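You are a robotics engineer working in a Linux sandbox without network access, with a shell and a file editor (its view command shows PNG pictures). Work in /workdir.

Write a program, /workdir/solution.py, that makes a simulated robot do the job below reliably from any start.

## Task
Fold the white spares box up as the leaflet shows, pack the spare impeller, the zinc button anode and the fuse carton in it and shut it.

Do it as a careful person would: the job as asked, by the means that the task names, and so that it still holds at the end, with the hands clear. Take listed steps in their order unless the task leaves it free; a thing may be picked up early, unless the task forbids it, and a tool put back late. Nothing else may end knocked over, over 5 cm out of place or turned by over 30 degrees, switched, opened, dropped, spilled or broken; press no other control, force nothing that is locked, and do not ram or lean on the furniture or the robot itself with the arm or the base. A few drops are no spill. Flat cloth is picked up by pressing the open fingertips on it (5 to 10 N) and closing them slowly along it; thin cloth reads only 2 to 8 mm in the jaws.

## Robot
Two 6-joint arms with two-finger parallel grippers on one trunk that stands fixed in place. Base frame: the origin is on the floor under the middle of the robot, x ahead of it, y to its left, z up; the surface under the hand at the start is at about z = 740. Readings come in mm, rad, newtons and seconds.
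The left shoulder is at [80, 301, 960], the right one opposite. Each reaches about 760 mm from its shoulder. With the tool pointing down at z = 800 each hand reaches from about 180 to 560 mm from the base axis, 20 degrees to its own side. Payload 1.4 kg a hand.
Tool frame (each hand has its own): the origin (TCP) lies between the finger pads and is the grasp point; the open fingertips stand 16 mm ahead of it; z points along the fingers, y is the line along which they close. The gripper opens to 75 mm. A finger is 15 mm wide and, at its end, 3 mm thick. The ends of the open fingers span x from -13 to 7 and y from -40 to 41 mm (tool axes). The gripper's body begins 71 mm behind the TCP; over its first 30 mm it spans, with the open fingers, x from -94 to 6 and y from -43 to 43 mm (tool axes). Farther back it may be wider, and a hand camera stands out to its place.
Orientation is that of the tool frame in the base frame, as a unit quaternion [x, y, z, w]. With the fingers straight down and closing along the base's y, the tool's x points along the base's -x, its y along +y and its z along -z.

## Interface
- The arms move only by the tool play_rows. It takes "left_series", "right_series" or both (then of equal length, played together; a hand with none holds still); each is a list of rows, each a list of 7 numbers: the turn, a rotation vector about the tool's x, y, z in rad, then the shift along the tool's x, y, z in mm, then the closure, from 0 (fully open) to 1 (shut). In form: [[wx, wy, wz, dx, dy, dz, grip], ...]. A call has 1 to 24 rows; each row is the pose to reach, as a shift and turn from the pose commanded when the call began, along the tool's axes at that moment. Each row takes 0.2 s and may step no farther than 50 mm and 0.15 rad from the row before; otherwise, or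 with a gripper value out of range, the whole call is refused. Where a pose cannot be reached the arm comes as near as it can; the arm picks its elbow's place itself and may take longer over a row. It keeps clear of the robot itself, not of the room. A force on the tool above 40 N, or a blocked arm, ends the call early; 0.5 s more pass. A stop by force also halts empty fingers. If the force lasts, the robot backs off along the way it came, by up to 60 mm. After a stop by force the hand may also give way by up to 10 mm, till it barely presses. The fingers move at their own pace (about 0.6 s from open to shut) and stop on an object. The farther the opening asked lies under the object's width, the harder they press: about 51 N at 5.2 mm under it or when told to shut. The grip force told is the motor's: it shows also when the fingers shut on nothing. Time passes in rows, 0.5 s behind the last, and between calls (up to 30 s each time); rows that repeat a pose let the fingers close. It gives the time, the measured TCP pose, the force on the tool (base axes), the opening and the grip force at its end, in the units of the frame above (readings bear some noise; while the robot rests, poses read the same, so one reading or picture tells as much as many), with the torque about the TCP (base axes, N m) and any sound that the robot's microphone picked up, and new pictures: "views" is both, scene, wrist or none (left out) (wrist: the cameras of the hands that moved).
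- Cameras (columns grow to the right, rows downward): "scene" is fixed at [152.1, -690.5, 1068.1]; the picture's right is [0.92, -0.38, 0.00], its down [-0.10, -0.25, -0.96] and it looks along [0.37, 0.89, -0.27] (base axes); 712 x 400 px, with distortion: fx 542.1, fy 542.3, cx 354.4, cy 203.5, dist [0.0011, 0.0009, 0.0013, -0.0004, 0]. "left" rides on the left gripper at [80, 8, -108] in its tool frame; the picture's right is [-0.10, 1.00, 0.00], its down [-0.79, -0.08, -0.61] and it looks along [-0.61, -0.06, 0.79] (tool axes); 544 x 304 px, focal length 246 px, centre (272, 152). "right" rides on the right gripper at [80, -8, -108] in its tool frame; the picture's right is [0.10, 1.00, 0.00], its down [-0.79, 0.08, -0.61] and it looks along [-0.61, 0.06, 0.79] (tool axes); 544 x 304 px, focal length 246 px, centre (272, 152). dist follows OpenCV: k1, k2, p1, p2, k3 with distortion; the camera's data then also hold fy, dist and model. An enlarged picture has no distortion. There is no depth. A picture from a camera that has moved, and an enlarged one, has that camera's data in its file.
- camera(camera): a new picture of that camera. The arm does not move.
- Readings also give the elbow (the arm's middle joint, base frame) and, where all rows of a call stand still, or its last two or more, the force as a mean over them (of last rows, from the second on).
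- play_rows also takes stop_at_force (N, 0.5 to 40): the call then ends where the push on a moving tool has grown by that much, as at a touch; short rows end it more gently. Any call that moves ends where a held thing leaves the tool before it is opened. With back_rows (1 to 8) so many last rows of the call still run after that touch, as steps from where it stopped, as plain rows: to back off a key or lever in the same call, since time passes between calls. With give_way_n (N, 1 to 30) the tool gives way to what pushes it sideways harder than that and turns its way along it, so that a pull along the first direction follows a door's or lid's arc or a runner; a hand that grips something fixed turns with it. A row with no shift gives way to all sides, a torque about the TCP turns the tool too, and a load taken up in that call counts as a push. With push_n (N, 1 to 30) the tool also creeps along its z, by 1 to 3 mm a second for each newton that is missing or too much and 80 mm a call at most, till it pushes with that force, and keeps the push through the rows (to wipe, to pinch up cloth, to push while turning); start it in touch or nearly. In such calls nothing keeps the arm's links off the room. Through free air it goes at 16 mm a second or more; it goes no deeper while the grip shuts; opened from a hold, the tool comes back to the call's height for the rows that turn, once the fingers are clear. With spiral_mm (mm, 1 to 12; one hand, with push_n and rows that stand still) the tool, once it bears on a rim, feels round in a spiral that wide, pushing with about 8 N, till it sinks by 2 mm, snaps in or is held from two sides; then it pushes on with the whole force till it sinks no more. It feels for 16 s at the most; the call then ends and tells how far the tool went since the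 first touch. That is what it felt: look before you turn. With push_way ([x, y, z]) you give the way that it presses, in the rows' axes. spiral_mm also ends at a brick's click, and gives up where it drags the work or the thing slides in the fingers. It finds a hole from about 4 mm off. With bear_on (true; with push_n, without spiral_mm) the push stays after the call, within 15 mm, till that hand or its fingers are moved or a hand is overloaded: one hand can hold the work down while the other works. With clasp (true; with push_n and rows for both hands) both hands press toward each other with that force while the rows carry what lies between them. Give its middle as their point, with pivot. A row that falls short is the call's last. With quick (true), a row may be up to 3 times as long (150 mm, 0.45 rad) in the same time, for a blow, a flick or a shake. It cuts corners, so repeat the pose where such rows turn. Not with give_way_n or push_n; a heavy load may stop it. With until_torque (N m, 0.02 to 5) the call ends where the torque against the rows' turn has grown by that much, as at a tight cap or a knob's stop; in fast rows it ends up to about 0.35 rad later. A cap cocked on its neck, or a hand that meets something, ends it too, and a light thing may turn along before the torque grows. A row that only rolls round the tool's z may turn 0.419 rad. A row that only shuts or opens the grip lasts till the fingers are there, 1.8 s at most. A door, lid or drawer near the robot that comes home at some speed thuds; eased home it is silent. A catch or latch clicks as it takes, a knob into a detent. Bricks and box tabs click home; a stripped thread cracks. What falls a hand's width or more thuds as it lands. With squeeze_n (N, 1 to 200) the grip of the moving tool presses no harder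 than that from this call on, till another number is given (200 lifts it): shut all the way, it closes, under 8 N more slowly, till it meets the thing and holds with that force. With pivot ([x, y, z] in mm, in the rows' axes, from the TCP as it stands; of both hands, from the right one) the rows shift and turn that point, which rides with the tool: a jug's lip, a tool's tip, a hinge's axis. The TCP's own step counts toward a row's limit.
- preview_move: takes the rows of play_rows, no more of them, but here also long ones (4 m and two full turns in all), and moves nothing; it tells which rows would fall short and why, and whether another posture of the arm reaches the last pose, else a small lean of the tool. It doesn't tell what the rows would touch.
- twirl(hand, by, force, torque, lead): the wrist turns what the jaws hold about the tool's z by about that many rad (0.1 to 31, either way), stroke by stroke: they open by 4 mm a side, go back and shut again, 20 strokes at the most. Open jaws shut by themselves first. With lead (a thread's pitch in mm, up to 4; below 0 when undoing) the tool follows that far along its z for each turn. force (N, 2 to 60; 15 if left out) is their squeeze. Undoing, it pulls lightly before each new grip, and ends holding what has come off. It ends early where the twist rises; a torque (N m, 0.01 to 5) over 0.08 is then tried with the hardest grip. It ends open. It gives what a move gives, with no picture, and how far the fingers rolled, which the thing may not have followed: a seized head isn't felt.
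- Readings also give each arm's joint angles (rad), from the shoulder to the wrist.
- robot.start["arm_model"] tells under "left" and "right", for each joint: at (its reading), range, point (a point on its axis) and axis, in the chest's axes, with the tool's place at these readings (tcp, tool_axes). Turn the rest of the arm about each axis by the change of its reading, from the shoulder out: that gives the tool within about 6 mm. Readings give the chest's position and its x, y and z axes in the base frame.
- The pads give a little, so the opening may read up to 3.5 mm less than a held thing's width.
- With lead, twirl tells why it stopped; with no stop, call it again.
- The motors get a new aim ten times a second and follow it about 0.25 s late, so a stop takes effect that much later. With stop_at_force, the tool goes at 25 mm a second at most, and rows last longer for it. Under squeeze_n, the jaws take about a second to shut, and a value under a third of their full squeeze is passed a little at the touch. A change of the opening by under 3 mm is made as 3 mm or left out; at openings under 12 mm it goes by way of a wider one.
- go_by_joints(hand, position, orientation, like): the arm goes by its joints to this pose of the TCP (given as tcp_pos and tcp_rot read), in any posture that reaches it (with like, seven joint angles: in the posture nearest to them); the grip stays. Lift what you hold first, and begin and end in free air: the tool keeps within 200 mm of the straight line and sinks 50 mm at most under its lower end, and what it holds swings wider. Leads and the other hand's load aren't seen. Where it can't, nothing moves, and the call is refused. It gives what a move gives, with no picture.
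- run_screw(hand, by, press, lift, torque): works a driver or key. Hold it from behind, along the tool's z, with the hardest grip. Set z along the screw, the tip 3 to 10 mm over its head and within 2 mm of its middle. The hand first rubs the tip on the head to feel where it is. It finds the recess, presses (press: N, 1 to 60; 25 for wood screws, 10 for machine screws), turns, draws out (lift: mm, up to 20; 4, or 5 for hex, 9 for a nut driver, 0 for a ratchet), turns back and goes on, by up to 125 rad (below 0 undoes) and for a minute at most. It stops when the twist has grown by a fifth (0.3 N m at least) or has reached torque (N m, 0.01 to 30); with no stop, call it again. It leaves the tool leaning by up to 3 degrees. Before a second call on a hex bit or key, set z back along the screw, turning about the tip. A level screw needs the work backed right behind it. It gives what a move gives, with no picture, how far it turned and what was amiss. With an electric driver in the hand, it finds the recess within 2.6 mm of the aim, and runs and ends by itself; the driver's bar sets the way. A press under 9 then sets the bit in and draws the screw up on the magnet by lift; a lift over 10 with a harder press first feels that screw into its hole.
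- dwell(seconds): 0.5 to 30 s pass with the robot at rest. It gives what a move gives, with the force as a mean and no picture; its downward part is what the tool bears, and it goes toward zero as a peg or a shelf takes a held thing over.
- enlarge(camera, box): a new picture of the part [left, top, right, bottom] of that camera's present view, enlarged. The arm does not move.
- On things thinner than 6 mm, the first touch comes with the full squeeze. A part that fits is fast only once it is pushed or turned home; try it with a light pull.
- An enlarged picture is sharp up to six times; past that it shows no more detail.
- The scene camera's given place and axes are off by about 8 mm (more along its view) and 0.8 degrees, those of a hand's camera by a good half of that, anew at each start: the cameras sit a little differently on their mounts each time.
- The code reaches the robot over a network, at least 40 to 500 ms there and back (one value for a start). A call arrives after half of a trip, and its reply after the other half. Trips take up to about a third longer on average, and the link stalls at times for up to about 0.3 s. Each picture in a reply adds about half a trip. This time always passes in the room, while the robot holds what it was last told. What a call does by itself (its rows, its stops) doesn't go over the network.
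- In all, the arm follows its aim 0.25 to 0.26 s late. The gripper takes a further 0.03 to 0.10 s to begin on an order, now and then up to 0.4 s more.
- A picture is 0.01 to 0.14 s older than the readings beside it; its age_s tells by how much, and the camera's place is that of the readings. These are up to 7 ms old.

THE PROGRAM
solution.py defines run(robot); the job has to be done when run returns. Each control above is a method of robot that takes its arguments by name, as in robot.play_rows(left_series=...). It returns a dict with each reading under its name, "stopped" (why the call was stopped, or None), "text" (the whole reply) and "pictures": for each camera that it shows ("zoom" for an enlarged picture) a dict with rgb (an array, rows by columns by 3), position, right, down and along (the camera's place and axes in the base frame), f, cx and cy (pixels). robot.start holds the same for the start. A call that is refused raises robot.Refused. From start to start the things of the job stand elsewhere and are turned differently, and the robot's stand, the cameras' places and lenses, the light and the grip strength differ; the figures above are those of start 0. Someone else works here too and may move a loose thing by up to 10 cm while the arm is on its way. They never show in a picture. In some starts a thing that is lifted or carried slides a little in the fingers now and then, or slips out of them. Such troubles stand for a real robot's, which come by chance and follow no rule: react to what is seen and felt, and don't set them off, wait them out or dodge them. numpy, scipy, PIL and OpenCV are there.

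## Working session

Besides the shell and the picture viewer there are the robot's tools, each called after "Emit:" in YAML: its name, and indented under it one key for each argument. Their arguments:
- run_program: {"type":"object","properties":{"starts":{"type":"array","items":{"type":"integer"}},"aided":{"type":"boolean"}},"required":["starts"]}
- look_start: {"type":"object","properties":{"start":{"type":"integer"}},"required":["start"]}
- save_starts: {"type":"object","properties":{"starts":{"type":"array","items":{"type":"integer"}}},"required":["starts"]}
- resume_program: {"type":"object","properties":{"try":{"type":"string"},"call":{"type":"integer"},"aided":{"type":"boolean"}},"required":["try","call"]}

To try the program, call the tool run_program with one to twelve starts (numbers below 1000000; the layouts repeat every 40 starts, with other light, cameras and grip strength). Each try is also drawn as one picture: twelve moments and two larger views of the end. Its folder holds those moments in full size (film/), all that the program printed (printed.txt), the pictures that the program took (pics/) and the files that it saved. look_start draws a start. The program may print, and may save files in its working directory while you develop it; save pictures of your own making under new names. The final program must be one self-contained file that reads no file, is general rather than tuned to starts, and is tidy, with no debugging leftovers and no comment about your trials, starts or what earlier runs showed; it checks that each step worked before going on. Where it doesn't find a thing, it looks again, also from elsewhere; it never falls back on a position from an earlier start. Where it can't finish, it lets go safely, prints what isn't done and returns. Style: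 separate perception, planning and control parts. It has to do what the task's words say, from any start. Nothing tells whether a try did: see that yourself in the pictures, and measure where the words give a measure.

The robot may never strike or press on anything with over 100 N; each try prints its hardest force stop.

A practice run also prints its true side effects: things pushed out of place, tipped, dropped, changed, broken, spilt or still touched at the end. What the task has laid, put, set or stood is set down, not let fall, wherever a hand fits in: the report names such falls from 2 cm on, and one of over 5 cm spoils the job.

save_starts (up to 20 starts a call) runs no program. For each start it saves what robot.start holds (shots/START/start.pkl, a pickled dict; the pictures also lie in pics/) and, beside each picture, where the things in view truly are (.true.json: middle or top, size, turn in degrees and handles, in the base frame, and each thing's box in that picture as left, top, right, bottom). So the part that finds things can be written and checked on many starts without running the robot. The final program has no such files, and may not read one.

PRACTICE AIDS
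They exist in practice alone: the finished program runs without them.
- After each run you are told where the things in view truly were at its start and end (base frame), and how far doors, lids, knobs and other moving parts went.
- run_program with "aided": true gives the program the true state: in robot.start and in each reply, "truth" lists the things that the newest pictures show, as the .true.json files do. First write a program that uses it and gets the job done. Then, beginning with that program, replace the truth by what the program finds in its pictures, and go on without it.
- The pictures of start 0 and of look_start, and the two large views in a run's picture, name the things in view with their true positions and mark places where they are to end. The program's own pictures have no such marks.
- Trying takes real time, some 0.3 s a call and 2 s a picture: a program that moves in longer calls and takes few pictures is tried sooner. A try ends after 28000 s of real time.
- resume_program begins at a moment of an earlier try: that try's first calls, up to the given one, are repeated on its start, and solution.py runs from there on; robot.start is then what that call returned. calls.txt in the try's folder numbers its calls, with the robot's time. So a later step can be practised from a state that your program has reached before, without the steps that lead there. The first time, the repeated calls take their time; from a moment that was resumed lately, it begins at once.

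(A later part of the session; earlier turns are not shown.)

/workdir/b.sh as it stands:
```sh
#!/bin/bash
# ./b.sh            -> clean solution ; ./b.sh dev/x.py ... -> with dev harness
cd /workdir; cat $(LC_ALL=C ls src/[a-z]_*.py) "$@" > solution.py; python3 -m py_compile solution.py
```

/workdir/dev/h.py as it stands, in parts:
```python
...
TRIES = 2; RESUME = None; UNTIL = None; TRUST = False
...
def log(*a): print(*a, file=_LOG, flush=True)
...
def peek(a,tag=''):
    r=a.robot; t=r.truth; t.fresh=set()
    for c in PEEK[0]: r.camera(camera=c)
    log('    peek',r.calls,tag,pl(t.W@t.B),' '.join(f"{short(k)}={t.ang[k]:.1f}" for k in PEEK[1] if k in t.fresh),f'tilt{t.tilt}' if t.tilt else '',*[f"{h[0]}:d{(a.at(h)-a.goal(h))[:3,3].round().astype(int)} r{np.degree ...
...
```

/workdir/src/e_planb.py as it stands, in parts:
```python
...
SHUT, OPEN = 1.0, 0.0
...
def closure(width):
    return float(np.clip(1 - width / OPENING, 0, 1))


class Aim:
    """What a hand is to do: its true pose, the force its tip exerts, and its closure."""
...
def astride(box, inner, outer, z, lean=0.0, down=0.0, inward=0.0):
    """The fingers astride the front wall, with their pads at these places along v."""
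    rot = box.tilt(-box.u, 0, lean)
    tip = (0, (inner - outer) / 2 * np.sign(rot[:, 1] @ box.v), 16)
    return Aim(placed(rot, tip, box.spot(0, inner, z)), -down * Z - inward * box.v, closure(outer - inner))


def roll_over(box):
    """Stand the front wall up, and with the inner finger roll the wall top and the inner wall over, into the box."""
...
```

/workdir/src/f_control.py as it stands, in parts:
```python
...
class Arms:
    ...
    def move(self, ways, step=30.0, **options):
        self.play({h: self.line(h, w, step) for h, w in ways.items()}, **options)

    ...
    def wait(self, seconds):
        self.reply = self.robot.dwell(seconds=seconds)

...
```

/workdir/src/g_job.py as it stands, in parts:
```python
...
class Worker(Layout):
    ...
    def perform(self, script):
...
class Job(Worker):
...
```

```bash
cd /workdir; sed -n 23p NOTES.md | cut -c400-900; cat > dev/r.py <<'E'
RESUME=[('073_start83',10)]; TRIES=1; UNTIL=11
def _lock(j,step,again):
    a,h=j.arms,j.front_hand
    j.perform(roll_over(j))
    PEEK[:]=[['scene'],['front','top','inner','front ear+','front ear-'],[h]]
    peek(a,'rolled')
    def T(z,lean=0): return astride(j,66,78,z,lean).T
    for sq,z in((200,9),(200,9)):
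        log('sq',sq); a.move({h:[Aim(T(z),-2*Z)]*2+[Aim(T(z),grip=SHUT)]*6},squeeze_n=sq); a.wait(3); peek(a,'waited')
        a.move({h:[Aim(T(z),grip=closure(26))]*4})
    for sq in (10,16,25):
        log('sq',sq); a.move({h:[T(14)]*2+[Aim(T(14),grip=SHUT)]*8},squeeze_n=sq)
        a.move({h:[Aim(T(9),-0.5*sq*Z),Aim(T(7),-sq*Z),Aim(T(7),-sq*Z),Aim(T(7),-sq*Z)]},4)
        a.move({h:[Aim(T(9))]+[Aim(T(9),grip=closure(26))]*4})
Job.lock_wall=_lock
E
./b.sh dev/h.py dev/r.py
```

```text
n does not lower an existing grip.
```

Emit:
resume_program:
  try: "073_start83"
  call: 266
  aided: true

```text
start 83: the program ran to its end; ended at 867 s after 38 calls; force stops 0; side effects: spares box is still touched; picture: runs/074_start83/film.png
truly, at the start (base frame, mm): white spares box middle [453.0, 16.0, 741.0], turned 28.0 degrees; spare impeller middle [489.0, 472.0, 751.0], turned -115.0 degrees; white spares box inside top [452.0, 18.0, 743.0], turned 28.0 degrees; zinc button anode middle [648.0, 288.0, 750.0], turned 3.0 degrees; fuse carton middle [576.0, -324.0, 750.0], turned -6.0 degrees; white spares box lid flap middle [316.0, 277.0, 741.0], turned to 0.0 degrees (shut 90.0, open 0.0); white spares box lid middle [359.0, 194.0, 741.0], turned to 0.0 degrees (shut 90.0, open 0.0); white spares box right lid wing middle [457.0, 250.0, 741.0], turned to 0.0 degrees (shut 90.0, open 0.0); white spares box left lid wing middle [258.0, 145.0, 741.0], turned to 0.0 degrees (shut 90.0, open 0.0); white spares box back wall middle [405.0, 108.0, 741.0], turned to -0.0 degrees (shut 90.0, open 0.0); white spares box right back ear middle [514.0, 164.0, 741.0], turned to 0.0 degrees (shut 90.0, open 0.0); white spares box left back ear middle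 [296.0, 50.0, 741.0], turned to 0.0 degrees (shut 90.0, open 0.0); white spares box right side middle [562.0, 74.0, 741.0], turned to 0.0 degrees (shut 90.0, open 0.0); white spares box left side middle [344.0, -41.0, 741.0], turned to 0.0 degrees (shut 90.0, open 0.0); white spares box left front ear middle [392.0, -132.0, 741.0], turned to -0.0 degrees (shut 90.0, open 0.0); white spares box front wall middle [501.0, -75.0, 741.0], turned to -0.0 degrees (shut 90.0, open 0.0)
truly, at the end (base frame, mm): white spares box middle [417.0, -23.0, 741.0], turned 11.0 degrees; spare impeller middle [489.0, 472.0, 751.0], turned -115.0 degrees; white spares box inside top [417.0, -22.0, 743.0], turned 11.0 degrees; zinc button anode middle [648.0, 288.0, 750.0], turned 3.0 degrees; fuse carton middle [576.0, -324.0, 750.0], turned -6.0 degrees; white spares box inner wall middle [430.0, -92.0, 770.0], turned to 99.7 degrees (shut 90.0, open 0.0); white spares box front wall middle [432.0, -99.0, 768.0], turned to 89.6 degrees (shut 90.0, open 0.0); white spares box wall top middle [431.0, -95.0, 795.0], turned to 79.4 degrees (shut 90.0, open 0.0); white spares box back wall middle [397.0, 78.0, 741.0], turned to 0.2 degrees (shut 90.0, open 0.0); white spares box left front ear middle [365.0, -108.0, 769.0], turned to 89.6 degrees (shut 90.0, open 0.0); white spares box right front ear middle [497.0, -82.0, 769.0], turned to 89.6 degrees (shut 90.0, open 0.0); white spares box left back ear middle [336.0, 37.0, 769.0], turned to 87.0 degrees (shut 90.0, open 0.0); white spares box right back ear middle [469.0, 63.0, 769.0], turned to 86.7 degrees (shut 90.0, open 0.0); white spares box left side middle [322.0, -42.0, 768.0], turned to 88.8 degrees (shut 90.0, open 0.0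); white spares box right side middle [512.0, -5.0, 768.0], turned to 88.8 degrees (shut 90.0, open 0.0); white spares box lid middle [378.0, 174.0, 742.0], turned to -0.2 degrees (shut 90.0, open 0.0)
truly, parts that move: white spares box lid flap turns from 90 (shut) to 0 (open) degrees: 0 at the start, 0 to 0.2 on the way, 0.2 at the end; white spares box lid turns from 90 (shut) to 0 (open) degrees: 0 at the start, -0.2 to 0.2 on the way, -0.2 at the end; white spares box right lid wing turns from 90 (shut) to 0 (open) degrees: 0 at the start, 0 to 0.1 on the way, 0.1 at the end; white spares box left lid wing turns from 90 (shut) to 0 (open) degrees: 0 at the start, 0 to 0.4 on the way, 0.2 at the end; white spares box back wall turns from 90 (shut) to 0 (open) degrees: -0 at the start, -0.9 to 1.6 on the way, 0.2 at the end; white spares box right back ear turns from 90 (shut) to 0 (open) degrees: 0 at the start, -19.5 to 145.6 on the way, 86.7 at the end; white spares box left back ear turns from 90 (shut) to 0 (open) degrees: 0 at the start, -27.9 to 145.9 on the way, 87 at the end; white spares box right side turns from 90 (shut) to 0 (open) degrees: 0 at the start, 0 to 143.2 on the way, 88.8 at the end
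```

```bash
cd /workdir; cut -c1-200 runs/074*/log.txt | tr -s ' ' | sed 's/r\[[^]]*\]//g; s/\[ /[/g' | sed -n 4,50p
```

```text
 script roll_over 266-273 w29.5
 peek 274 rolled (417,-30,10.8) f=90.4 top=97.9 in=52.1 fE+=90.0 fE-=90.0 r:d[0 -1 9]  f[0 0 -3] w29.5 g4
sq 200
 peek 276 (417,-29,10.9) f=89.9 top=70.9 in=109.2 fE+=89.6 fE-=89.6 r:d[0 -2 8]  f[1 0 -3] w8.8 g22
 peek 278 waited (417,-29,10.9) f=89.9 top=71.1 in=109.0 fE+=89.6 fE-=89.6 r:d[0 -2 8]  f[1 0 -3] w8.8 g22
 peek 280 (417,-29,10.9) f=89.8 top=69.5 in=109.0 fE+=89.6 fE-=89.6 r:d[1 -1 7]  f[0 0 -2] w25.8 g0
sq 200
 peek 282 (417,-30,10.8) f=89.9 top=73.3 in=106.9 fE+=89.6 fE-=89.6 r:d[0 -2 0]  f[0 0 1] w8.4 g56
 peek 284 waited (417,-30,10.8) f=90.0 top=73.4 in=106.9 fE+=89.6 fE-=89.6 r:d[0 -2 0]  f[0 0 1] w8.4 g56
 peek 286 (417,-30,10.8) f=89.6 top=75.8 in=103.2 fE+=89.6 fE-=89.6 r:d[0 -2 1]  f[0 0 1] w26.4 g0
sq 10
 peek 288 (417,-30,10.8) f=89.9 top=77.1 in=103.2 fE+=89.6 fE-=89.6 r:d[1 -3 1]  f[0 0 1] w8.8 g23
 peek 290 (417,-30,10.7) f=89.9 top=77.4 in=103.0 fE+=89.6 fE-=89.6 r:d[0 -3 6]  f[0 0 -14] w8.8 g22
 peek 292 (417,-30,10.8) f=89.6 top=77.4 in=101.6 fE+=89.6 fE-=89.6 r:d[1 -2 6]  f[0 0 -1] w25.9 g0
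sq 16
 peek 294 (417,-30,10.8) f=89.7 top=77.9 in=102.5 fE+=89.6 fE-=89.6 r:d[2 -2 3]  f[0 0 0] w8.8 g33
 peek 296 (417,-30,10.8) f=89.8 top=78.1 in=102.3 fE+=89.6 fE-=89.6 r:d[2 -3 7]  f[0 0 -20] w8.8 g33
 peek 298 (417,-30,10.8) f=89.6 top=78.0 in=101.1 fE+=89.6 fE-=89.6 r:d[2 -1 8]  f[0 0 -2] w25.8 g0
sq 25
 peek 300 (417,-30,10.8) f=90.0 top=79.0 in=101.4 fE+=89.6 fE-=89.6 r:d[3 -2 5]  f[0 0 0] w8.8 g28
 TEXT 301 heard: click, click
 peek 302 (417,-30,10.8) f=90.0 top=79.9 in=100.5 fE+=89.6 fE-=89.6 r:d[1 -3 6]  f[0 0 -29] w8.8 g28
 peek 304 (417,-30,10.8) f=89.6 top=79.4 in=99.7 fE+=89.6 fE-=89.6 r:d[2 -2 7]  f[0 0 -1] w25.9 g0
 saved 11 304
```

```bash
cd /workdir && wc -l src/*.py && cat dev/r.py
```

```text
   137 src/a_geometry.py
   170 src/b_arm.py
   165 src/c_box.py
   204 src/d_see.py
   157 src/d_seeb.py
   186 src/d_seec.py
   260 src/e_plan.py
   394 src/e_planb.py
   230 src/e_planc.py
   213 src/f_control.py
   565 src/g_job.py
  2681 total
RESUME=[('073_start83',10)]; TRIES=1; UNTIL=11
def _lock(j,step,again):
    a,h=j.arms,j.front_hand
    j.perform(roll_over(j))
    PEEK[:]=[['scene'],['front','top','inner','front ear+','front ear-'],[h]]
    peek(a,'rolled')
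    def T(z,lean=0): return astride(j,66,78,z,lean).T
    for sq,z in((200,9),(200,9)):
        log('sq',sq); a.move({h:[Aim(T(z),-2*Z)]*2+[Aim(T(z),grip=SHUT)]*6},squeeze_n=sq); a.wait(3); peek(a,'waited')
        a.move({h:[Aim(T(z),grip=closure(26))]*4})
    for sq in (10,16,25):
        log('sq',sq); a.move({h:[T(14)]*2+[Aim(T(14),grip=SHUT)]*8},squeeze_n=sq)
        a.move({h:[Aim(T(9),-0.5*sq*Z),Aim(T(7),-sq*Z),Aim(T(7),-sq*Z),Aim(T(7),-sq*Z)]},4)
        a.move({h:[Aim(T(9))]+[Aim(T(9),grip=closure(26))]*4})
Job.lock_wall=_lock
```

```bash
cd /workdir && cat src/g_job.py
```

```text
Hold = collections.namedtuple("Hold", "holder hand place")


class Worker(Layout):
    """Moves the hands among the things, and keeps its idea of them up to date."""

    def __init__(self, arms):
        super().__init__(on_table(400, 0, 0))
        self.arms, self.models = arms, arms.model
        self.palettes, self.leads = {}, {name: [] for name in SPARES}
        self.held, self.busy, self.seen = None, set(), False

    # ----- Moving

    def travel(self, hand, q, grip=None):
        """Take a hand through free air to these joint angles."""
        arms, other = self.arms, opposite(hand)
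        grip = arms.grip[hand] if grip is None else grip
        width = max(arms.width(hand), OPENING * (1 - grip))
        arms.swing(hand, self.route(self.models[hand], arms.wanted[hand], q, width, arms.hands()[other]), grip)
        if gap(arms.at(hand), arms.goal(hand))[0] > 30:
            raise Hitch(f"the {hand} hand is held up on its way")

    def go_to(self, hand, T, grip=None):
        self.travel(hand, self.models[hand].joints_for(T)[0], grip)
        self.arms.settle(hand)

    def park(self, hand):
        if np.abs(self.arms.wanted[hand] - PARK[hand]).max() > 0.01:
            self.travel(hand, PARK[hand])

    def make_way(self, hand, poses):
        """Park the other hand if it is idle and near any of these poses."""
        other = opposite(hand)
        at, width = self.arms.hands()[other]
        if other not in self.busy and any(hands_apart({hand: T, other: at}, {hand: OPENING, other: width}) < 90 for T in poses):
            self.park(other)

    def perform(self, script):
        arms, hand = self.arms, script.hand
        if all(h == hand for h, _, _ in script.poses()):
            self.make_way(hand, [T for _, T, _ in script.poses()][::3])
        before = {**{name: self.angles[name] for name in script.result}, **script.mishap, **self.otherwise}
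        self.seen, self.otherwise = False, {**script.result, **script.mishap, **self.otherwise}
        extra = dict.fromkeys(HANDS, NO_PUSH)
        for stroke in script.strokes:
            if stroke.free:
                self.go_to(hand, stroke.ways[hand][0].T, stroke.ways[hand][0].grip)
            elif stroke.ways:
                ways = {h: [Aim(aim.T, aim.push + extra[h], aim.grip) for aim in way] for h, way in stroke.ways.items()}
                arms.move(ways, stroke.step, **({"squeeze_n": stroke.squeeze} if stroke.squeeze else {}))
            if stroke.insist:
                arms.catch_up(stroke.ways, stroke.insist)
                extra = {h: arms.push[h] - way[-1].push for h, way in stroke.ways.items()}
            if stroke.reads and not stroke.reads[0] <= arms.width(hand) <= stroke.reads[1]:
                raise Hitch(f"the {hand} jaws read {arms.width(hand):.1f} mm where they should hold card")
            if stroke.hold:
                arms.wait(stroke.hold)
        self.angles.update(script.result)
        self.otherwise = before

    def back_off(self, hand):
        """Let go of whatever the hand has and draw it back."""
        arms = self.arms
        T = arms.at(hand)
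        grip = closure(arms.width(hand) + 22) if 0.3 < arms.width(hand) < 60 else arms.grip[hand]
        away = [backed(T, 45), shifted(T, 45 * Z)]
        away = max(away, key=lambda A: min(0, self.models[hand].joints_for(A)[1], self.clearances(hand, A, OPENING, {})["beam"]))
        try:
            arms.move({hand: [T, Aim(T, grip=grip), T, T, away]}, 10)
        except Hitch as hitch:
            print("While drawing back:", hitch)
        self.busy.discard(hand)
        if self.held and self.held.hand == hand:
            self.held = None

    def hold(self, holder):
        script = holding(self, holder)
        self.held = Hold(holder, script.hand, self.place)
        self.perform(script)
        self.busy.add(script.hand)
        self.arms.ease(script.hand)

    def let_go(self):
        if self.held:
            holder, hand, _ = self.held
            T = self.arms.goal(hand)
            way = [T, shifted(T, 10 * Z)] if holder else [T, Aim(T, grip=closure(26)), T, T, shifted(T, 50 * Z)]
            self.arms.move({hand: way}, 10)
            self.busy.discard(hand)
            self.held = None

    # ----- Looking

    def photograph(self, camera):
        picture = self.arms.picture(camera)
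        picture.classes = self.palettes[camera].classes(picture.rgb)
        for hand in HANDS:
            if len(self.load[hand]):
                picture.hidden = picture.hidden | picture.covered([carry(self.arms.at(hand), self.load[hand])], 4)
        picture.blind = self.blind(picture)
        return picture

    def box_picture(self, hand):
        picture = self.photograph(hand)
        picture.hidden = picture.hidden | self.behind_spares(picture)
        picture.blind = picture.blind | picture.hidden
        return picture

    def look(self, hands, subject=(), doubt=1.0):
        """Bring the box's place and creases up to date, with an eye to the subject's creases."""
        arms, pictures, fit = self.arms, [], None
        expected, otherwise = dict(self.angles), {**self.angles, **self.otherwise}
        for hand in (list(hands) * 4)[:4]:
            if opposite(hand) not in self.busy:
                self.park(opposite(hand))
            q = self.box_view(self.models[hand], arms.hands(), subject, pictures)
            if q is None:
                continue
            self.travel(hand, q, OPEN)
            pictures.insert(0, self.box_picture(hand))
            fit = locate_box(pictures, self.place, expected, otherwise, self.loose())
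            if fit.misfit() < 2 * GOOD_FIT:
                self.set_place(fit.shape.place)
                self.angles = dict(fit.shape.angles)
            if fit.misfit() < GOOD_FIT and Doubt(fit.shape, subject, self.loose(), pictures).left().max() < doubt:
                break
        if fit is None or fit.misfit() > 2 * GOOD_FIT:
            self.angles = expected
            raise Hitch("the box is not to be made out")
        self.seen, self.otherwise = True, {}

    def see_spares(self, picture):
        """Take in the spares that a picture shows well, and return their names."""
        masked, found = picture.blind | picture.covered(box_hulls(self.place, self.angles), 3), []
        for name in ("carton", "impeller", "anode"):
            spot = None if name in self.packed else spot_spares(picture, masked).get(name)
            if spot and spot[0] > 0.6 and gap(spot[1], picture.pose)[0] < 450:
                filled, place = fit_spare(picture, masked, name, spot[1])
                if filled > 0.55 and picture.clear(carry(place, 1.15 * SPARES[name].hull)).all():
                    self.spares[name] = place
                    found.append(name)
            if name in self.spares:
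                masked = masked | picture.covered([carry(self.spares[name], SPARES[name].hull)], 2)
        return found

    def view(self, target, distance):
        """Point the camera of a free hand at the target; returns that hand, or None."""
        for hand in sorted(set(HANDS) - self.busy, key=lambda h: np.linalg.norm(target - arm_base(h))):
            other = opposite(hand)
            beside_it = self.arms.hands()[other] if other in self.busy else (forward(other, PARK[other]), OPENING)
            q = self.plain_view(self.models[hand], target, distance, beside_it)
            if q is not None:
                self.make_way(hand, [self.models[hand].tool(q)])
                self.travel(hand, q, OPEN)
                return hand
        return None

    def find_spare(self, name):
        """Look at a spare from close by: where it was last seen, where it seemed to be, then all over the table."""
        last = [self.spares[name][:3, 3]] if name in self.spares else []
        sweep = [np.array([x, y, TABLE]) for x in range(-40, 641, 170) for y in range(-800, 801, 200) if np.hypot(x - 60, abs(y) - 300) < 680]
        sweep = sorted((p for p in sweep if self.table.inset(p) > -60), key=lambda p: np.linalg.norm(p - (last + [self.place[:3, 3]])[0]))
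        for target, distance in [(p, 280) for p in last + self.leads[name][:3]] + [(p, 350) for p in last + sweep]:
            hand = self.view(target, distance)
            if hand and name in self.see_spares(self.photograph(hand)):
                at = self.spares[name][:3, 3]
                if np.linalg.norm(at - target) < 60 or ((hand := self.view(at, 280)) and name in self.see_spares(self.photograph(hand))):
                    return self.spares[name]
        raise Trouble(f"the {name} is not to be found")


# =============================================================================
# The job
# =============================================================================

class Job(Worker):
    def __init__(self, arms):
        super().__init__(arms)
        self.calibration, self.bench, self.sites, self.site = None, None, {}, None

    # ----- Getting to know the place

    def first_sight(self, again):
        """Find the flat blank, and return the scene camera's picture."""
        arms, self.calibration = self.arms, Calibration(self.models)
        self.leaflet = on_table(520, 0, 0)
        for hand in HANDS:
            self.park(hand)
        scene = arms.picture("scene")
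        found = None if again % 2 else find_blank(scene, Picture(arms.robot.start["pictures"]["scene"], "scene"))
        for y in (150, -150, 0, 300, -300):
            if not found and (hand := self.view(np.array([400.0, y, TABLE]), 380)):
                found = find_blank(arms.picture(hand))
        if not found:
            raise Hitch("the flat box is not to be found")
        self.set_place(found[0])
        self.leaflet = on_table(max(480, carry(self.place, BLANK_RIM[0])[:, 0].max() - 30), self.place[1, 3], 0)
        self.calibration.new_place(self.place)
        return scene

    def calibrate(self, hand, count):
        """Fit the arm's model to views of the flat blank, and return the pictures."""
        calibration, pictures, sighted = self.calibration, [], 0
        self.park(opposite(hand))
        for q in itertools.islice(self.blank_views(self.models[hand], len(calibration.guesses)), 2 * count + 4):
            self.travel(hand, q, OPEN)
            picture, known = self.arms.picture(hand), len(calibration.sightings[hand]) > 2
            sighting = (known and sight_blank(picture, self.place, 14)) or sight_blank(picture, self.place, 40)
            if not sighting:
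                continue
            seen_at = picture.pose @ inverse(sighting[0])
            if known and np.linalg.norm((seen_at - self.place)[:2, 3]) > 15:
                calibration.new_place(seen_at)
                pictures = []
            calibration.add(hand, picture.joints, *sighting)
            pictures, sighted = pictures + [picture], sighted + 1
            if sighted == count:
                calibration.fingertips[hand] = find_fingertips(pictures, self.models[hand].mount) or calibration.fingertips.get(hand)
            calibration.solve(2)
            self.set_place(calibration.place())
            if sighted == count:
                return pictures
        raise Hitch(f"the {hand} camera cannot make out the flat box")

    def survey(self, again):
        """Calibrate the arms, and find the table, the leaflet and the spares."""
        arms, pictures = self.arms, {"scene": [self.first_sight(again)]}
        for hand in HANDS:
            pictures[hand] = self.calibrate(hand, 6)
            for picture in pictures[hand]:
                arms.situate(picture)
            self.palettes[hand] = Palette(pictures[hand], self.place)
            for x, y in ((150, 580), (350, 450), (580, 380), (560, 60), (300, 120)):
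                q = self.plain_view(self.models[hand], np.array([x, y * SIDE[hand], TABLE]), 340, arms.hands()[opposite(hand)])
                if q is not None:
                    self.travel(hand, q)
                    pictures[hand].append(arms.picture(hand))
        fit = locate_camera(pictures["scene"][0], self.place, 14)
        if fit:
            arms.scene_pose = pictures["scene"][0].pose = fit[0]
            self.palettes["scene"] = Palette(pictures["scene"], self.place)
        pictures = [picture for camera in self.palettes for picture in pictures[camera]]
        self.bench = Bench(self.place)
        for picture in pictures:
            arms.situate(picture)
            picture.classes = self.palettes[picture.camera].classes(picture.rgb)
            self.bench.add(picture)
        self.table, leaflet = self.bench.outline(), self.bench.leaflet()
        self.leaflet = self.leaflet if leaflet is None else leaflet
        spots = [spot_spares(p, self.blind(p) | p.covered(box_hulls(self.place, self.angles), 3)) for p in pictures]
        for name in SPARES:
            for _, place in sorted((spot[name] for spot in spots if name in spot), key=lambda spot: -spot[0]):
                if all(np.linalg.norm(place[:3, 3] - lead) > 60 for lead in self.leads[name]):
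                    self.leads[name].append(place[:3, 3])
        for name in ("carton", "impeller", "anode"):
            self.find_spare(name)
        self.sites = plan_sites(self, self.models)

    def clear_the_way(self):
        """Set aside the spares that lie where the card will slide or the hands will work."""
        path = [carry(blend(self.place, self.sites["tray"].place, s), BLANK_RIM[0][::2]) for s in np.linspace(0, 1.05, 12)]
        taken = np.vstack(path + [site.footprint() for site in self.sites.values()])
        for _ in range(8):
            blocking = [name for name, at in self.spares.items()
                        if spare_distance(name, at, taken * (1, 1, 0) + TABLE * Z).min() < min(22, spare_distance(name, at, path[0]).min() - 3)]
            if not blocking:
                return
            self.set_aside(blocking[0], taken)
        raise Trouble("the spares cannot be set aside")

    def lay_out(self):
        """Slide the flat blank to where both hands can work on it, and calibrate the arms there."""
        self.clear_the_way()
        self.look([self.front_hand])
        self.bring("tray")
        self.calibration.new_place(self.place)
        for hand in (self.front_hand, self.lid_hand):
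            self.calibrate(hand, 7)

    # ----- Folding

    def bring(self, name):
        """Move the box to the place for a group of steps."""
        site, arms, hand = self.sites[name], self.arms, self.front_hand
        for again in range(8):
            if site.will_do(self.place, again):
                self.site = name, self.place
                return
            if name == "tray":
                self.let_go()
                scripts, reached = drag(self, self.models, site.place)
                for script in scripts:
                    self.perform(script)
                self.set_place(reached)
            else:
                if not self.held or self.held.holder:
                    self.let_go()
                    self.hold(None)
                self.park(self.lid_hand)
                T = site.place @ inverse(self.place) @ arms.goal(hand)
                arms.move({hand: [arms.goal(hand), T, T, Aim(T, -8 * Z)]}, 10)
                self.set_place(site.place)
                self.held = Hold(None, hand, self.place)
            self.look([self.lid_hand if self.held else hand])
        raise Trouble("the box cannot be brought within reach")

    def recover(self):
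        """Get both hands empty and off the box after a hitch, and see how it is now."""
        self.put_back()
        for hand in sorted(HANDS, key=lambda h: bool(self.held) and h == self.held.hand):
            if self.arms.at(hand)[2, 3] < TABLE + 220:
                self.back_off(hand)
        self.held, self.busy, self.seen = None, set(), False
        if self.table:
            self.look(HANDS, list(self.otherwise))

    def persist(self, action, tries=6):
        """Do action(earlier tries) until it goes without a hitch."""
        for again in range(tries):
            try:
                if again:
                    self.recover()
                return action(again)
            except Hitch as hitch:
                print("A try failed, as", hitch)
        raise Trouble("all tries have failed")

    def get_ready(self, site, holder, subject=()):
        """Have the box in its place, held, and seen as it is now."""
        worker = opposite(holding(self, holder).hand)
        for _ in range(4):
            if self.site[0] != site or np.dot(gap(self.place, self.site[1]), (1, 4)) > 35:
                self.bring(site)
            if not self.held or self.held.holder != holder:
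                self.let_go()
                self.hold(holder)
            if not self.seen:
                self.look([worker], subject)
            if gap(self.place, self.held.place)[0] < 12:
                return
            self.let_go()
        raise Hitch("the box does not stay where it is held")

    def fold(self, step, again):
        def folded():
            return all(low <= self.angles[name] <= high for name, (low, high) in step.ranges.items())

        if again and folded():
            return
        self.get_ready(step.site, step.holder, step.ranges)
        script = step.plan(self, again)
        self.perform(script)
        self.look([script.hand], step.ranges)
        if not folded():
            self.otherwise = {**script.result, **script.mishap}
            raise Hitch("the card does not stay folded")

    def lock_wall(self, step, again):
        """Roll the inner wall into the box and work at it until both of its tabs have clicked home."""
        def rolled():
            return self.angles["front"] > 80 and self.angles["top"] + self.angles["inner"] > 160

        arms, hand = self.arms, self.front_hand
        self.get_ready(step.site, step.holder, ["front"])
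        if arms.clicks < 2:
            self.perform(straddle_wall(self) if rolled() else roll_over(self))
            for _ in range(5):
                self.perform(squeeze_wall(self))
                if arms.at(hand)[2, 3] < arms.goal(hand)[2, 3] + 3:
                    break
            if arms.clicks < 2:
                self.perform(push_inner_wall(self))
            arms.move({hand: [shifted(arms.goal(hand), 65 * Z)]}, 12)
            self.otherwise = {}
            self.look([hand], doubt=0.8)
        self.perform(press_wall_top(self))
        if arms.clicks < 2:
            self.otherwise = {"front": 50.0, "top": 45.0, "inner": 30.0}
            raise Hitch("the inner wall's tabs do not click home")
        self.locked = [name for name in CREASES if name.startswith(("front", "top", "inner", "side"))]
        self.angles.update(dict.fromkeys(self.locked, 90.0))
        self.otherwise = {}

    # ----- Packing

    def grasp(self, name, plan):
        """Pick a spare up as planned by plan(place); returns the transfer, or None if there is no way."""
        arms, spare = self.arms, SPARES[name]
        self.find_spare(name)
        for _ in range(5):
            place = self.spares.pop(name)
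            transfer, self.spares[name] = plan(place), place
            if transfer is None:
                return None
            hand = transfer.hand
            self.make_way(hand, [transfer.take, transfer.put, shifted(transfer.put, 150 * Z)])
            self.go_to(hand, before_taking(transfer.take), OPEN)
            if name not in self.see_spares(self.photograph(hand)):
                self.find_spare(name)
            elif transfer := followed(transfer, self.spares[name]):
                break
        else:
            raise Hitch(f"the {name} does not show clearly")
        T, place = transfer.take, transfer.origin
        arms.move({hand: [before_taking(T), backed(T, 28)]}, 15)
        arms.move({hand: [T, T]}, 8)
        arms.move({hand: [Aim(T, grip=SHUT)] * 5}, squeeze_n=spare.squeeze)
        del self.spares[name]
        arms.carried, self.load[hand] = transfer, carry(inverse(T) @ place, box_surface(spare.hull.min(0), spare.hull.max(0), 20))
        self.check_grip()
        arms.move({hand: [shifted(T, 35 * Z)]}, 10)
        self.check_grip()
        return transfer

    def holds_spare(self):
        return abs(self.arms.width(self.arms.carried.hand) - SPARES[self.arms.carried.name].width) < 7

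    def check_grip(self):
        if not self.holds_spare():
            raise Hitch(f"the {self.arms.carried.name} is not in the jaws")

    def leave_spare(self, place):
        carried, self.arms.carried = self.arms.carried, None
        self.spares[carried.name], self.load[carried.hand] = place, np.zeros((0, 3))

    def set_down(self, T, place):
        """Lower the carried spare till it stands, and let go."""
        arms, hand = self.arms, self.arms.carried.hand
        arms.move({hand: [shifted(T, 15 * Z), shifted(T, 3 * Z), Aim(T, -2 * Z), Aim(T, -2 * Z)]}, 10)
        self.check_grip()
        self.leave_spare(place)
        arms.move({hand: [Aim(T, grip=closure(arms.width(hand) + 10)), T, T, shifted(T, (HOVER + 10) * Z)]}, 12)

    def put_back(self):
        """Return a carried spare to where it was taken; if it has slipped out, it is taken to be below the hand."""
        carried = self.arms.carried
        if carried and self.holds_spare():
            self.go_to(carried.hand, shifted(carried.take, 35 * Z))
            self.set_down(carried.take, carried.origin)
        elif carried:
            self.leave_spare(on_table(*self.arms.at(carried.hand)[:2, 3], 0))

    def set_aside(self, name, taken):
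        """Carry a spare to a free spot of the table that is easy to reach."""
        def plan(place):
            spots = free_spots(self, self.bench, name, place, taken)
            ways = (plan_transfer(self, self.models, name, place, spot) for spot in [*spots[:4], *spots[4::1 + len(spots) // 12]])
            return next(filter(None, ways), None)

        transfer = self.grasp(name, plan)
        if transfer is None:
            raise Trouble(f"the {name} is out of reach")
        self.go_to(transfer.hand, shifted(transfer.put, 35 * Z))
        self.set_down(transfer.put, transfer.place)

    def pack(self, name):
        (u, v), along = SPARES[name].slot, self.u if name == "carton" else self.v
        self.bring("shut")
        self.let_go()
        transfer = self.grasp(name, lambda place: plan_transfer(self, self.models, name, place, self.spot(u, v, CARD), along))
        if transfer is None:
            self.set_aside(name, self.sites["shut"].footprint())
            raise Hitch(f"the {name} had to be moved first")
        hand = transfer.hand
        self.go_to(hand, before_putting(transfer.put))
        fit = locate_box([self.box_picture(hand)], self.place, self.angles, self.angles, self.loose())
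        if fit.misfit() < 2 * GOOD_FIT and gap(fit.shape.place, self.place)[0] > 15:
            self.set_place(fit.shape.place)
            raise Hitch("the box has been moved")
        self.set_down(transfer.put, transfer.place)
        self.packed.add(name)
        self.look([hand])

    # ----- Shutting

    def shut(self):
        arms, sprung = self.arms, {"back": 50.0, "lid": 45.0, "flap": 72.0}
        self.bring("shut")
        self.let_go()
        self.look([self.lid_hand], ("back", "lid", "flap"), 0.85)
        if self.angles["back"] + self.angles["lid"] < 168:
            self.perform(stop_in_front(self))
            self.busy.add(self.front_hand)
            try:
                if self.angles["back"] + self.angles["lid"] < 80:
                    self.perform(crease_lid(self))
                self.perform(straddle_lid(self))
                self.busy.add(self.lid_hand)
                self.perform(leave_stop(self))
                self.tuck()
            except Hitch:
                self.angles.update(sprung)
                raise
        else:
            self.go_to(self.front_hand, shifted(press_lid(self, 0).T, 40 * Z), SHUT)
        self.press_lid_home()
        arms.wait(HOLD_TIME)
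        self.otherwise = sprung
        self.look(HANDS, ["lid"])
        if self.angles["back"] + self.angles["lid"] < 175 or self.angles["back"] < 80:
            raise Hitch("the lid does not stay shut")

    def tuck(self):
        """Get the flap behind the inner wall; if it lands on the wall instead, the lid keeps its hand from coming down."""
        arms, hand = self.arms, self.lid_hand
        for more in (0, 1.5, 3):
            self.perform(tuck_flap(self, more))
            if arms.at(hand)[2, 3] < arms.goal(hand)[2, 3] + 3.5:
                return self.perform(onto_lid(self))
        raise Hitch("the flap does not go into the box")

    def press_lid_home(self):
        """Press the lid down gently until it is level, and lift the hands off it."""
        arms, hand, T = self.arms, self.front_hand, press_lid(self, 0).T
        arms.move({hand: [shifted(T, 8 * Z), press_lid(self, 1.5), press_lid(self, 1.5)]}, 3)
        for force in np.arange(2, 12, 0.7):
            if arms.at(hand)[2, 3] < T[2, 3] + 0.5:
                break
            arms.move({hand: [press_lid(self, force)] * 3})
        if self.lid_hand in self.busy:
            A = arms.goal(self.lid_hand)
            arms.move({self.lid_hand: [shifted(A, 3 * (Z - self.v)), shifted(A, 60 * Z - 10 * self.v)]}, 6)
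        arms.wait(HOLD_TIME)
        arms.move({hand: [T, shifted(T, 20 * Z), shifted(T, 60 * Z)]}, 6)
        self.busy.clear()
        self.angles.update(back=88.0, lid=92.0, flap=88.0)

    def stages(self):
        """What there is to do, in order: (description, action that is told the number of earlier tries)."""
        yield "look over the table", self.survey
        yield "lay the flat box within reach", lambda again: self.lay_out()
        for step in procedure(self):
            yield step.what, functools.partial(self.lock_wall if "inner" in step.ranges else self.fold, step)
        for name in SPARES:
            yield f"pack the {name}", lambda again, name=name: name in self.packed or self.pack(name)
        yield "shut the box", lambda again: self.shut()

    def withdraw(self):
        """Leave the hands empty and clear of everything."""
        for _ in range(3):
            try:
                self.put_back()
                for hand in HANDS:
                    if self.arms.at(hand)[2, 3] < TABLE + 120:
                        self.back_off(hand)
                for hand in HANDS:
                    self.park(hand)
                return
            except (Hitch, self.arms.robot.Refused) as hitch:
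                print("While withdrawing:", hitch)


def run(robot):
    job = Job(Arms(robot))
    stages = job.stages()
    for what, action in stages:
        try:
            job.persist(action)
        except (Trouble, robot.Refused) as trouble:
            print(f"Stopped, as {trouble}. Not done:", "; ".join(dict.fromkeys([what] + [later for later, _ in stages])))
            break
    job.withdraw()
```

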